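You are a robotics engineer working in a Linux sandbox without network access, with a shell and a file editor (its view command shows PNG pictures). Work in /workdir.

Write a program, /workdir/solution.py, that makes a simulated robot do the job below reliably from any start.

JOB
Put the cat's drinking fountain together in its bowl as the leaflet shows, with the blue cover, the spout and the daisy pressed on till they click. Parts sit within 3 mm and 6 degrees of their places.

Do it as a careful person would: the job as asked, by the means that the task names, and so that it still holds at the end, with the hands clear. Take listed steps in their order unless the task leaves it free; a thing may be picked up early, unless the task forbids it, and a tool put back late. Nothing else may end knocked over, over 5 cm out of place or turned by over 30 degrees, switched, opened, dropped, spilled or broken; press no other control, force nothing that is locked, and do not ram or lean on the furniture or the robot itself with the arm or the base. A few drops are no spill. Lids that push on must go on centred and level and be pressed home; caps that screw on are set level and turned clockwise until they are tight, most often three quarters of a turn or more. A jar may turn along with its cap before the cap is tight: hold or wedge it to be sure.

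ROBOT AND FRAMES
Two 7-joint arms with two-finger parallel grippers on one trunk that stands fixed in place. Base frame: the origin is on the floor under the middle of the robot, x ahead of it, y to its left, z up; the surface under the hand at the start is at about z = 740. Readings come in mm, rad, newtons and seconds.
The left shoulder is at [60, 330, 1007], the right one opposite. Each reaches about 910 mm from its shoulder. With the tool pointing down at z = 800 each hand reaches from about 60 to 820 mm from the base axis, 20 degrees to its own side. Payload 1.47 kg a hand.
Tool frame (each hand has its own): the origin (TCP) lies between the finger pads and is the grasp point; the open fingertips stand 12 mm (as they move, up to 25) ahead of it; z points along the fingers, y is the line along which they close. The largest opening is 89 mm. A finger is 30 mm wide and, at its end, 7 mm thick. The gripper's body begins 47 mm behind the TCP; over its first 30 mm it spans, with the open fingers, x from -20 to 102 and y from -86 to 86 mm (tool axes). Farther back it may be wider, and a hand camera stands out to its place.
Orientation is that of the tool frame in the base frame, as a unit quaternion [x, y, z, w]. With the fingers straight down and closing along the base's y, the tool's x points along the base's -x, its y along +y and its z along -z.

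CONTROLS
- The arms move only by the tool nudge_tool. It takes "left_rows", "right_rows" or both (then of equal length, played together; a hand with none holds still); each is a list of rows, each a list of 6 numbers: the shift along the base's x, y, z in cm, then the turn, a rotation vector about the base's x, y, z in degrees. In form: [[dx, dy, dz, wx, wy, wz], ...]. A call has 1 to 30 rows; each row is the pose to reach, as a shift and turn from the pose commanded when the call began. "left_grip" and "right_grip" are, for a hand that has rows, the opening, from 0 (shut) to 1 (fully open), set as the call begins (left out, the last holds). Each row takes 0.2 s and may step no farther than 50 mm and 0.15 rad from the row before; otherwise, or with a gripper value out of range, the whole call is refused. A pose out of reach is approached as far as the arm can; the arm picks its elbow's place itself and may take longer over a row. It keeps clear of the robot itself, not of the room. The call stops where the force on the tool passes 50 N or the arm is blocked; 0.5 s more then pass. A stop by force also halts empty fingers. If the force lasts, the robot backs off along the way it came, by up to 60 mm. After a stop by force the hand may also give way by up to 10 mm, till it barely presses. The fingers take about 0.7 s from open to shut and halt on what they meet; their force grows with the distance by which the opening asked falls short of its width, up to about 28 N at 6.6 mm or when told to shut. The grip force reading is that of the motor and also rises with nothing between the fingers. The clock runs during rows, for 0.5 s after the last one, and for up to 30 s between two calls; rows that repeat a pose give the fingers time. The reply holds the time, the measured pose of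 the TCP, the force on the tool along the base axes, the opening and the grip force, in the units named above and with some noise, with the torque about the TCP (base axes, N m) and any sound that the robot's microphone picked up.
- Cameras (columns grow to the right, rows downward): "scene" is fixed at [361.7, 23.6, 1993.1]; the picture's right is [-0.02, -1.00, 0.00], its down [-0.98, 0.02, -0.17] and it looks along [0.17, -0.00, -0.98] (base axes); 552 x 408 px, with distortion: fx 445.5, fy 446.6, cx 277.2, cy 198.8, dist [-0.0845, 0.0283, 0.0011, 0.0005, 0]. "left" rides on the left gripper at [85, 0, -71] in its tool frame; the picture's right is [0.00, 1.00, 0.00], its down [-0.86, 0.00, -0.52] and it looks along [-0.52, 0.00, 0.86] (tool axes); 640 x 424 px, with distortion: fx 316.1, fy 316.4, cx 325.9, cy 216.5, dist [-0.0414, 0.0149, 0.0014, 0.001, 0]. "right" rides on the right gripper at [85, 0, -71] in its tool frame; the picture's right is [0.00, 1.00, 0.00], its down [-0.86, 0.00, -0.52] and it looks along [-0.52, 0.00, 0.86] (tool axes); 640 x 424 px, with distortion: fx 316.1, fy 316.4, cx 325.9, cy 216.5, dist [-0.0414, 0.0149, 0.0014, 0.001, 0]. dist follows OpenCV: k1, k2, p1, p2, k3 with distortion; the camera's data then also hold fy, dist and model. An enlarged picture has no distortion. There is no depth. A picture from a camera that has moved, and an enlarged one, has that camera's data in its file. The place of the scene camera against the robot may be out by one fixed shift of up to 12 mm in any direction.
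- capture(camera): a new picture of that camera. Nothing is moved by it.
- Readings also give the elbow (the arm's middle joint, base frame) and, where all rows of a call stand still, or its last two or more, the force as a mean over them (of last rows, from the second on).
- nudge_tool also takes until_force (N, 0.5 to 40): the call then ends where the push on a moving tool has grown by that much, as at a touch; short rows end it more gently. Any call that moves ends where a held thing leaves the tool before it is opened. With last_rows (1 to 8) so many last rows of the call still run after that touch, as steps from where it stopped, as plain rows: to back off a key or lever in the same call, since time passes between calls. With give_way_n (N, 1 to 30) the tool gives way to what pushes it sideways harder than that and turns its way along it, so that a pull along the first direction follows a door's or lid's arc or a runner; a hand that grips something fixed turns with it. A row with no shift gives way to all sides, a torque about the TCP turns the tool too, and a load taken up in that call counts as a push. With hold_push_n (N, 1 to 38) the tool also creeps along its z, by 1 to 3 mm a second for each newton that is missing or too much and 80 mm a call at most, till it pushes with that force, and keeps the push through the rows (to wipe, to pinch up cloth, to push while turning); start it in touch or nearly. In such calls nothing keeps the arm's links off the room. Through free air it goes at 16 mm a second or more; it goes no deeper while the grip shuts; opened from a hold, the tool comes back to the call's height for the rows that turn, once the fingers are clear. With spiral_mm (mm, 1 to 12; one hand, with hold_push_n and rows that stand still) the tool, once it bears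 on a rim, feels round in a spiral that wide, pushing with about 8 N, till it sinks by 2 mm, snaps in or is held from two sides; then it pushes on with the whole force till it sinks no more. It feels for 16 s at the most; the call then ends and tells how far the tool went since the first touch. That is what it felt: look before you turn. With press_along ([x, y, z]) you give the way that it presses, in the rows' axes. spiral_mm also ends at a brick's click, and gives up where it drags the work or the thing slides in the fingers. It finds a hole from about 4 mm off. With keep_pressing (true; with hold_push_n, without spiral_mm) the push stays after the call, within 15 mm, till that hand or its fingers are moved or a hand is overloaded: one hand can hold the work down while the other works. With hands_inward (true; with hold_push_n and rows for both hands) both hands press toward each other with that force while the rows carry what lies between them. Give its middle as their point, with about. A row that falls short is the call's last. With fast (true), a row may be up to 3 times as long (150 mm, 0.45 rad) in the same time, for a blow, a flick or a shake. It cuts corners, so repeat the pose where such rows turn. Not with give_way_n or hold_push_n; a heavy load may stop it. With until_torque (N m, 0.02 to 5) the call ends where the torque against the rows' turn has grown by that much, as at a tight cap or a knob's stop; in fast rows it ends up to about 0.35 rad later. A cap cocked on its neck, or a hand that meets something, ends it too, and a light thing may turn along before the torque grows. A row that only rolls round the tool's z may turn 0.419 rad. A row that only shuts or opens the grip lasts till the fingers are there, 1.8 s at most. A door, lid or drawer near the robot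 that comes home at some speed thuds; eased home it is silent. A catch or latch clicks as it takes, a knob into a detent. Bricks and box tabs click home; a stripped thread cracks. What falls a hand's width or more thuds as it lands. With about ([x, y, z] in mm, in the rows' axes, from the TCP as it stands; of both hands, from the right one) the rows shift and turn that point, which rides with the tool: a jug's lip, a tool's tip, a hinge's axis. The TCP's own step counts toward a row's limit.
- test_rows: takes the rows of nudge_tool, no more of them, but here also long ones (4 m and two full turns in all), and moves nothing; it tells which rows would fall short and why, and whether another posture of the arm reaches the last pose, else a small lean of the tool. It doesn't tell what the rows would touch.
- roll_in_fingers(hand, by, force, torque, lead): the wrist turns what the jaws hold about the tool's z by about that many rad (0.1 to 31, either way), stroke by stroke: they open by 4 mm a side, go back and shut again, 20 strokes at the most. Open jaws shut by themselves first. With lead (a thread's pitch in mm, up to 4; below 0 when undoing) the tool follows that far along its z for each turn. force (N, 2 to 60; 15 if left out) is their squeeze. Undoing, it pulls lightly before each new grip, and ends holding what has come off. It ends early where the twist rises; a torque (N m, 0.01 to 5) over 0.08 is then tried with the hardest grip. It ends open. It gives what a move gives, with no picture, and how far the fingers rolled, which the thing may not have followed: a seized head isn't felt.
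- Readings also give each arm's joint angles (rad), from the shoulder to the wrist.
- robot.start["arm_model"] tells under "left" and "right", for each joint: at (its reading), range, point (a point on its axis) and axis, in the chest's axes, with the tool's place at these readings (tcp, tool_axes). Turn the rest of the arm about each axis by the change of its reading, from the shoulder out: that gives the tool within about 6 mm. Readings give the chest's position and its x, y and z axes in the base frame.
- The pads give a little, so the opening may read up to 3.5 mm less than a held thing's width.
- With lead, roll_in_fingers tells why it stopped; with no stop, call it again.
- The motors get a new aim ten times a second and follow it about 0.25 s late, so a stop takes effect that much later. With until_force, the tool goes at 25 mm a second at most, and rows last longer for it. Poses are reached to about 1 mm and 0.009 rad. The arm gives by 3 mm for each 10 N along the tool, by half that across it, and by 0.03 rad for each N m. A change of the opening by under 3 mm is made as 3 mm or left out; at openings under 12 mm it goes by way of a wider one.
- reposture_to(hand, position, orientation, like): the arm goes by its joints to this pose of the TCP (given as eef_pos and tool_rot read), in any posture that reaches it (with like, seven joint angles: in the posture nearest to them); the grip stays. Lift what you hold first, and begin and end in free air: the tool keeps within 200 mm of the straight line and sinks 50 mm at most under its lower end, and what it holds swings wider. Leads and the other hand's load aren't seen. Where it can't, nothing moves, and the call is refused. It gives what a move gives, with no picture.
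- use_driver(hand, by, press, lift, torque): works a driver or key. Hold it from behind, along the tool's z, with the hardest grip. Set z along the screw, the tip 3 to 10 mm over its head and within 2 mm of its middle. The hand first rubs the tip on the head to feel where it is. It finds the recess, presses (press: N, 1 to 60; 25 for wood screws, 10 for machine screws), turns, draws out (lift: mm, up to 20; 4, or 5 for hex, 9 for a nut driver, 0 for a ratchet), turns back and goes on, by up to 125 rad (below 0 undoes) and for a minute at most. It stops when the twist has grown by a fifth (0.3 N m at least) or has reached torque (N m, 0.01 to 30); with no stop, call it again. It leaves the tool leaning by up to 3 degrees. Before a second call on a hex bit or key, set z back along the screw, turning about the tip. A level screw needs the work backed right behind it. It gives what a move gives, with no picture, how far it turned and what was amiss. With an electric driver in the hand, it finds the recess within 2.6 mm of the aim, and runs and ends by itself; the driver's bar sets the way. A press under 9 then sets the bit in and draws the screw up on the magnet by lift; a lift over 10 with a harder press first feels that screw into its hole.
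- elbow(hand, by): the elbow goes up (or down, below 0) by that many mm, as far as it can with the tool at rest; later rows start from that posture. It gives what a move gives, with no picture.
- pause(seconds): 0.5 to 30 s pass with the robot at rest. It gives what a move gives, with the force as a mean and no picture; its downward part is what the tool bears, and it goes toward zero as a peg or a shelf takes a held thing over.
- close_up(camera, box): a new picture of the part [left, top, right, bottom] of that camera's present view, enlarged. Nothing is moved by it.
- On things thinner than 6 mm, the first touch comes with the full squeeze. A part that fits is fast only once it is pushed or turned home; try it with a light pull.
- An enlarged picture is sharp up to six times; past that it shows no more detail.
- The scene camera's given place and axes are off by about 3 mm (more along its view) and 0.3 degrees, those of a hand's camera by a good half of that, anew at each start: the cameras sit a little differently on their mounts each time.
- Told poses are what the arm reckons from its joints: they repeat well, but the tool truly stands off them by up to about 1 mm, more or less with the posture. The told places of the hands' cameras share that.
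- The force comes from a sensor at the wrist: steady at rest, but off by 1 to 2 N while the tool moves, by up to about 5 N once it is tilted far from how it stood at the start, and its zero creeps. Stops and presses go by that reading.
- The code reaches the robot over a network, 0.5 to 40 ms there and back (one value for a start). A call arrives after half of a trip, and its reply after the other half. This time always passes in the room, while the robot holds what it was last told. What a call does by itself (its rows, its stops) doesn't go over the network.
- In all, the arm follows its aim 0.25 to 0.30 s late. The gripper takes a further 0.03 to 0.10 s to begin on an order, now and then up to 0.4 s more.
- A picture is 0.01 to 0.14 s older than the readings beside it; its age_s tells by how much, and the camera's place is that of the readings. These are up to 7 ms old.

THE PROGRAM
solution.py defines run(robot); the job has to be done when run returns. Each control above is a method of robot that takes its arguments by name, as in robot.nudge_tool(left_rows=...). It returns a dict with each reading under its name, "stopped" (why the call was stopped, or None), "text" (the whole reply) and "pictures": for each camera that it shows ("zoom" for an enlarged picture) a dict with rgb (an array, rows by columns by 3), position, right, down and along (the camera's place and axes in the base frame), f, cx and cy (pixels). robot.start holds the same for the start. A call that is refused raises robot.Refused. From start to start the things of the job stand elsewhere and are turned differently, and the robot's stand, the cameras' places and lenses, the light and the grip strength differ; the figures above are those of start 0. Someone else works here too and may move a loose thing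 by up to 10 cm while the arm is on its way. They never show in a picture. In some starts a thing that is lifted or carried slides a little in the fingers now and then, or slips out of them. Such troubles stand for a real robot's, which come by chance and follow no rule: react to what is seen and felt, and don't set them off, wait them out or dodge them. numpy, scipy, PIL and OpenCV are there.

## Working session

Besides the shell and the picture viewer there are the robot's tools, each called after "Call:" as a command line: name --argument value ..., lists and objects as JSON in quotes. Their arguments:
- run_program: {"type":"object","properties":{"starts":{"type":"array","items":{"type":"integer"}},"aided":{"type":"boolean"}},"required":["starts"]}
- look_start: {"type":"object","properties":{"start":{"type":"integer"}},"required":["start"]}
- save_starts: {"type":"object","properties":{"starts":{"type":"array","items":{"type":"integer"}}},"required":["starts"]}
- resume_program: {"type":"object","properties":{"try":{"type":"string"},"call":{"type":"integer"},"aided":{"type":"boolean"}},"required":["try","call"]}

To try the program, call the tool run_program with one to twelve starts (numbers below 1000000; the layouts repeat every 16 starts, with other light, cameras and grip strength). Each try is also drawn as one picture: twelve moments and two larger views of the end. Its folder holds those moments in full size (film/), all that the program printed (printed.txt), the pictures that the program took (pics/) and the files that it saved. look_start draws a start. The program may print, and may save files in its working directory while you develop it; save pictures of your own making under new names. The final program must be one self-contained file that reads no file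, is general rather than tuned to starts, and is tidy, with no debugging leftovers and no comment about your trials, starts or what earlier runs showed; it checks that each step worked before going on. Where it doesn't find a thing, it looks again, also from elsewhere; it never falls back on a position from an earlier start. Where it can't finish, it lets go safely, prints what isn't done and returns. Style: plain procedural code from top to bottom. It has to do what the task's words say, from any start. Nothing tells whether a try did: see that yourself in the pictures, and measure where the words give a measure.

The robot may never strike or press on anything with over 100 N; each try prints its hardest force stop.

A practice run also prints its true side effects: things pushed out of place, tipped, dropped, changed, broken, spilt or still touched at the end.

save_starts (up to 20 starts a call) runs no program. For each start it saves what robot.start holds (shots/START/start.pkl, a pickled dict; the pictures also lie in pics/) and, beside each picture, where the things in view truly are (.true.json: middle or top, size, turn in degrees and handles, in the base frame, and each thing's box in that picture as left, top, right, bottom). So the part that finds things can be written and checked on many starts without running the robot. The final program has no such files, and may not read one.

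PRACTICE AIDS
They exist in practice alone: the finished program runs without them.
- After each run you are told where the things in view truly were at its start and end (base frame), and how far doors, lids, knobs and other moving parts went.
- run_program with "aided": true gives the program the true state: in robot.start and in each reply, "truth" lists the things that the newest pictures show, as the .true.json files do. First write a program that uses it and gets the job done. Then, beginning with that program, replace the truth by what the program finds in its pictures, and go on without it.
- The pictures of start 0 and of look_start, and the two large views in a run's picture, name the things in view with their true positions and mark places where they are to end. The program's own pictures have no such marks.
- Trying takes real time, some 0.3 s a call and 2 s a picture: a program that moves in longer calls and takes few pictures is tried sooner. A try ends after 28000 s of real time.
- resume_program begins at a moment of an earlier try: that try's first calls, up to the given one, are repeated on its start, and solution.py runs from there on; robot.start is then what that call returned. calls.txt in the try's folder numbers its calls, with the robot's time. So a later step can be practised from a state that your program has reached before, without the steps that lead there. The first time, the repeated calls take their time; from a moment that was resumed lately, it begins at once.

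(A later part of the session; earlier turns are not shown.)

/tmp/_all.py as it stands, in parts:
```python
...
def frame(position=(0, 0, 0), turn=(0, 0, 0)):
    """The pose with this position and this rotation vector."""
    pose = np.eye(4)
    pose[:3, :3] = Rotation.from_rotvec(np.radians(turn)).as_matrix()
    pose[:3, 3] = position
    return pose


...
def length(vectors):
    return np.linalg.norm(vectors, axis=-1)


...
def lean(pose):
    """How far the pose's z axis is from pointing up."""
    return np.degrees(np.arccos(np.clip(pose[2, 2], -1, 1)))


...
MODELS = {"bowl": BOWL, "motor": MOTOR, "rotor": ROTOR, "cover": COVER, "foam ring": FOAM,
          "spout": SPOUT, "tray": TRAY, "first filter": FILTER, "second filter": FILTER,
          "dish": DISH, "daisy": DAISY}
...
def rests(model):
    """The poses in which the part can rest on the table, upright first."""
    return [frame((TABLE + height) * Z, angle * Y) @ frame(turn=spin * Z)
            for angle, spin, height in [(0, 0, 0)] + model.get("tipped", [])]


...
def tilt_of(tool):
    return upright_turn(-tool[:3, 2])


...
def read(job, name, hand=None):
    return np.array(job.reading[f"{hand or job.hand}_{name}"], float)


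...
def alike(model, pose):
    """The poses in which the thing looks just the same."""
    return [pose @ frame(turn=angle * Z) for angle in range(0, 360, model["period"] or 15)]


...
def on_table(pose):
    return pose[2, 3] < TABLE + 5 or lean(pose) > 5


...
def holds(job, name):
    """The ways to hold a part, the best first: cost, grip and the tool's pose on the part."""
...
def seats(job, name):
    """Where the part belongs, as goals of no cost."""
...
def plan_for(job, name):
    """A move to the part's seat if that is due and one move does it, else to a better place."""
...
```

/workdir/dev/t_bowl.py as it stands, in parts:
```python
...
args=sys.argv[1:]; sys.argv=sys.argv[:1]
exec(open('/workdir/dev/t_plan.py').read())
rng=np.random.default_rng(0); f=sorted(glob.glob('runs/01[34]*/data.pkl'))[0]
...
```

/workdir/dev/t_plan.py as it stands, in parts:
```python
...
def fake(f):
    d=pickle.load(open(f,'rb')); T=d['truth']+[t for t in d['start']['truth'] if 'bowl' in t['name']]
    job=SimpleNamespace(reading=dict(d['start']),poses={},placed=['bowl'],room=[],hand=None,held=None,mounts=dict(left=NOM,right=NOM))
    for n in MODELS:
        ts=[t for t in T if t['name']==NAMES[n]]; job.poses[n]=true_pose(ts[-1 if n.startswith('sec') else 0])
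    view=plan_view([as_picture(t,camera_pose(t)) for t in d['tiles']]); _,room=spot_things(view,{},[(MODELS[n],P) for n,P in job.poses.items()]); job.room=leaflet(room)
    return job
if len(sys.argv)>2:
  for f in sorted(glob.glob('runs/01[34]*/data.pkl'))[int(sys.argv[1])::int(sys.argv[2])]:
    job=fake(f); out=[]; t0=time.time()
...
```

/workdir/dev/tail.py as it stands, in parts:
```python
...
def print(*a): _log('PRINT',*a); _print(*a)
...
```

```bash
cd /workdir; cat > dev/t_tip.py <<'E'
import sys,time
args=sys.argv[1:]; sys.argv=sys.argv[:1]
exec(open('/workdir/dev/t_plan.py').read())
rng=np.random.default_rng(1); fs=sorted(glob.glob('runs/01[34]*/data.pkl'))
bases=[fake(f) for f in fs[:3]]
for name in args:
  name,_,only=name.partition(':'); name=[n for n in MODELS if n.startswith(name)][0]; m=MODELS[name]
  for k,rest in enumerate(rests(m)):
    if k==0 or (only and str(k) not in only): continue
    for base in bases:
        job=SimpleNamespace(**vars(base)); job.poses=dict(base.poses); job.placed=['bowl']; t=time.time()
        for n in list(MODELS)[1:]:
            if n==name: break
            job.poses[n]=seats(job,n)[0][1]; job.placed.append(n)
        job.poses[name]=frame(job.poses[name][:3,3]*[1,1,0],rng.uniform(0,360)*Z)@rest; s=f'{name} {lean(rest):.0f} at {job.poses[name][:2,3].round()}:'
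        for _ in range(4):
            try: p=plan_for(job,name)
            except RuntimeError: s+=' FAIL'; break
            hold=[h for c,o,h in holds(job,name) if o is p.grip and min(np.abs(a@h-p.tool).max() for a in alike(m,job.poses[name]))<1e-6][0]
            s+=f" {p.hand[0]} g{[g is p.grip for g in m['grips']].index(True)} tilt {length(tilt_of(p.tool)):.0f}->{length(tilt_of(p.goal@hold)):.0f} "+(f'rest {lean(p.goal):.0f};' if on_table(p.goal) else 'SEAT'); job.poses[name]=p.goal; job.hand=p.hand
            if not on_table(p.goal): break
        print(s,'%.0fs'%(time.time()-t),flush=True)
E
(OMP_NUM_THREADS=1 timeout 570 python3 dev/t_tip.py rotor daisy motor > /tmp/p0.txt 2>&1 &  OMP_NUM_THREADS=1 timeout 570 python3 dev/t_tip.py spout cover foam > /tmp/p1.txt 2>&1; wait); cat /tmp/p0.txt /tmp/p1.txt
```

```text
rotor 77 at [425. -96.]: r g1 tilt 47->30 rest 0; l g0 tilt 0->0 SEAT 11s
rotor 77 at [570. 207.]: l g1 tilt 32->45 rest 0; l g0 tilt 0->0 SEAT 8s
rotor 77 at [800.  94.]: FAIL 5s
rotor 162 at [425. -96.]: l g1 tilt 3->3 rest 162; l g1 tilt 3->3 rest 162; l g1 tilt 3->3 rest 162; l g1 tilt 3->3 rest 162; 132s
rotor 162 at [570. 207.]: l g1 tilt 3->3 rest 162; l g1 tilt 3->3 rest 162; l g1 tilt 3->3 rest 162; l g1 tilt 3->3 rest 162; 84s
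rotor 162 at [800.  94.]: l g1 tilt 27->27 rest 162; l g1 tilt 3->3 rest 162; l g1 tilt 3->3 rest 162; l g1 tilt 3->3 rest 162; 56s
daisy 48 at [836. -29.]: FAIL 8s
daisy 48 at [707. 162.]: l g0 tilt 47->0 SEAT 2s
daisy 48 at [ 619. -284.]: r g0 tilt 48->0 SEAT 2s
daisy 80 at [836. -29.]: r g1 tilt 49->49 rest 80; r g0 tilt 5->27 rest 48; r g0 tilt 3->45 SEAT 17s
daisy 80 at [707. 162.]: l g0 tilt 5->28 rest 48; l g0 tilt 48->0 SEAT 15s
daisy 80 at [ 619. -284.]: r g0 tilt 35->45 SEAT 3s
daisy 166 at [836. -29.]: FAIL 8s
daisy 166 at [707. 162.]: l g0 tilt 1->1 rest 166; l g0 tilt 1->1 rest 166; l g0 tilt 1->1 rest 166; l g0 tilt 1->1 rest 166; 85s
daisy 166 at [ 619. -284.]: r g0 tilt 1->1 rest 166; r g0 tilt 46->40 rest 80; l g0 tilt 50->30 SEAT 47s
motor 90 at [555. 206.]: l g1 tilt 45->45 rest 0; l g0 tilt 0->0 SEAT 4s
motor 90 at [435. -12.]: r g1 tilt 0->0 rest 90; l g1 tilt 45->45 rest 0; r g0 tilt 0->0 SEAT 10s
motor 90 at [478. -19.]: l g1 tilt 45->45 rest 0; r g0 tilt 0->0 SEAT 5s
motor 90 at [555. 206.]: l g0 tilt 45->45 rest 0; l g0 tilt 0->0 SEAT 4s
motor 90 at [435. -12.]: r g0 tilt 45->45 rest 0; r g0 tilt 0->0 SEAT 5s
motor 90 at [478. -19.]: FAIL 9s
motor 180 at [555. 206.]: l g1 tilt 45->45 rest 90; l g1 tilt 45->45 rest 0; l g0 tilt 0->0 SEAT 14s
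motor 180 at [435. -12.]: r g1 tilt 45->45 rest 90; r g1 tilt 45->45 rest 0; l g0 tilt 0->0 SEAT 18s
motor 180 at [478. -19.]: l g1 tilt 45->45 rest 90; r g1 tilt 45->45 rest 0; l g0 tilt 0->0 SEAT 16s
spout 91 at [ 569. -146.]: r g0 tilt 46->45 SEAT 6s
spout 91 at [751. -51.]: FAIL 10s
spout 91 at [ 540. -222.]: r g0 tilt 14->14 rest 91; r g0 tilt 1->1 rest 91; r g0 tilt 1->1 rest 91; r g0 tilt 1->1 rest 91; 84s
cover 90 at [490. -96.]: l g0 tilt 0->0 rest 90; l g0 tilt 0->0 rest 90; l g0 tilt 0->0 rest 90; l g0 tilt 0->0 rest 90; 161s
cover 90 at [814. -72.]: FAIL 22s
cover 90 at [769.  14.]: FAIL 23s
cover 129 at [490. -96.]: l g0 tilt 15->30 rest 90; l g0 tilt 0->0 rest 90; l g0 tilt 0->0 rest 90; l g0 tilt 0->0 rest 90; 196s
cover 129 at [814. -72.]: r g0 tilt 27->15 rest 90; r g0 tilt 45->45 rest 0; r g0 tilt 0->0 SEAT 49s
```

```bash
cd /workdir; grep -n "^def \|^# ---" src/*.py | awk -F: '{printf "%s:%s ", substr($1,5,1), $3} END {print ""}' | sed 's/def //g; s/([^)]*)//g' | cut -c1-2500; cat dev/t_spot.py | head -40
```

```text
a:# ---------------------------------------------------------------- poses a:frame, turn=) a:inverse a:apply a:shifted a:turned a:turn_between a:length a:unit a:heading a:bearing a:wrap a:upright_turn a:lean a:grid a:# ---------------------------------------------------------------- shapes a:tube a:box a:edge a:line a:circle, x=0, stretch=1) a:wall a:copies a:mirrored a:shape a:in_solids a:clearance a:first_hits a:unhidden b:# ---------------------------------------------------------------- the gripper b:tip b:pair b:fingers b:hand_points b:# ---------------------------------------------------------------- the parts b:grip b:rests c:# ---------------------------------------------------------------- measuring in pictures c:camera_pose c:contrast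 c:as_picture c:project c:pixels_per_mm c:within c:sample c:outline) c:search_edges) c:nearest_edges c:fit, expected=None, axes=np.eye, pivot=None, c:turns_of c:locate d:# ---------------------------------------------------------------- finding things by colour d:plan_view d:ramp d:colour_shares d:footprint d:colour_match d:match_at d:patches d:blank_out d:covered_by d:share_out d:spot_things e:# ---------------------------------------------------------------- moving e:shoulder e:upright_tool e:tilt_of e:camera_bearing e:wrist e:stretch e:raised e:read e:tool_pose e:listen e:note e:miss e:lose e:send e:set_gap e:follow e:path e:glide e:settle e:approach e:overhead e:travel e:rest_pose e:park e:use e:reposture e:# ---------------------------------------------------------------- looking e:whole_view e:enlarged e:look e:in_the_way e:in_sight e:calibrate f:# ---------------------------------------------------------------- choosing how to take and put f:obstacles f:room_for f:posture_cost f:backed f:crowding_cost f:alike f:cheapest f:best_taking f:can_take f:on_table f:best_putting f:holds f:plan_move f:seats f:free_places g:# ---------------------------------------------------------------- finding the parts g:leaflet g:survey g:measure g:levelled g:measure_stack g:hover g:find_bowl g:find_stack g:# ---------------------------------------------------------------- taking a part g:plan_for g:shut_in_by g:see_again g:squeezed g:holding g:take g:measure_held g:# ---------------------------------------------------------------- putting it down g:choose_goal g:carrying g:height_over g:lower g:let_go g:set_down g:line_up g:ease_in g:put_in g:press g:check_seat g:put_aside g:fit_part g:# -------------------------------------------
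exec(open('/workdir/dev/lib.py').read())
import time
NAMES={'bowl':'fountain bowl','dish':'drinking dish','tray':'filter tray','first filter':'carbon filter','second filter':'carbon filter','daisy':'plastic daisy','foam ring':'foam ring','motor':'cordless pump motor','cover':'rotor cover','spout':'riser spout','rotor':'pump rotor'}
def true_pose(t):
    T=frame([t['centre'][0],t['centre'][1],t['foot_top_z'][0]],Z*t['yaw'])
    return T@frame([-42,0,0]) if 'carbon' in t['name'] else T
_m=match_at; LOG=[]
def match_at(view,shares,model,rests,spot):
    r=_m(view,shares,model,rests,spot); LOG.append((model,r)); return r
if __name__=='__main__':
  for f in sorted(glob.glob('runs/01[345]*/data.pkl'))[int(sys.argv[1])::int(sys.argv[2])]:
    d=pickle.load(open(f,'rb')); T=d['truth']+[t for t in d['start']['truth'] if 'bowl' in t['name']]; t0=time.time(); LOG.clear()
    view=plan_view([as_picture(t,camera_pose(t)) for t in d['tiles']])
    found,room=spot_things(view,{n:[frame(TABLE*Z)] for n in MODELS},[])
    out=[]; E={}
    for n,P in found.items():
        t=min([t for t in T if t['name']==NAMES[n]],key=lambda t:length((P-true_pose(t))[:2,3])); E[n]=(P-true_pose(t))[:2,3],wrap(bearing(P[:,0])-t['yaw'],MODELS[n]['period'] or 1e-3)
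    b=np.median([e[0] for e in E.values()],0)
    for n in NAMES:
        if n not in found: out.append(n[:3]+' MISSING'); continue
        s=[r[0] for m,r in LOG if r[1] is found[n]][0]; s2=max([r[0] for m,r in LOG if m is MODELS[n] and r[1] is not None and length((r[1]-found[n])[:2,3])>20]+[0])
        out.append(f'{n[:3]} {s*10:.0f}/{s2*10:.0f} {length(E[n][0]-b):.0f},{E[n][1]:.0f}')
    print(f[13:-9],'%.0fs'%(time.time()-t0),b.round(),'|'.join(out))
```

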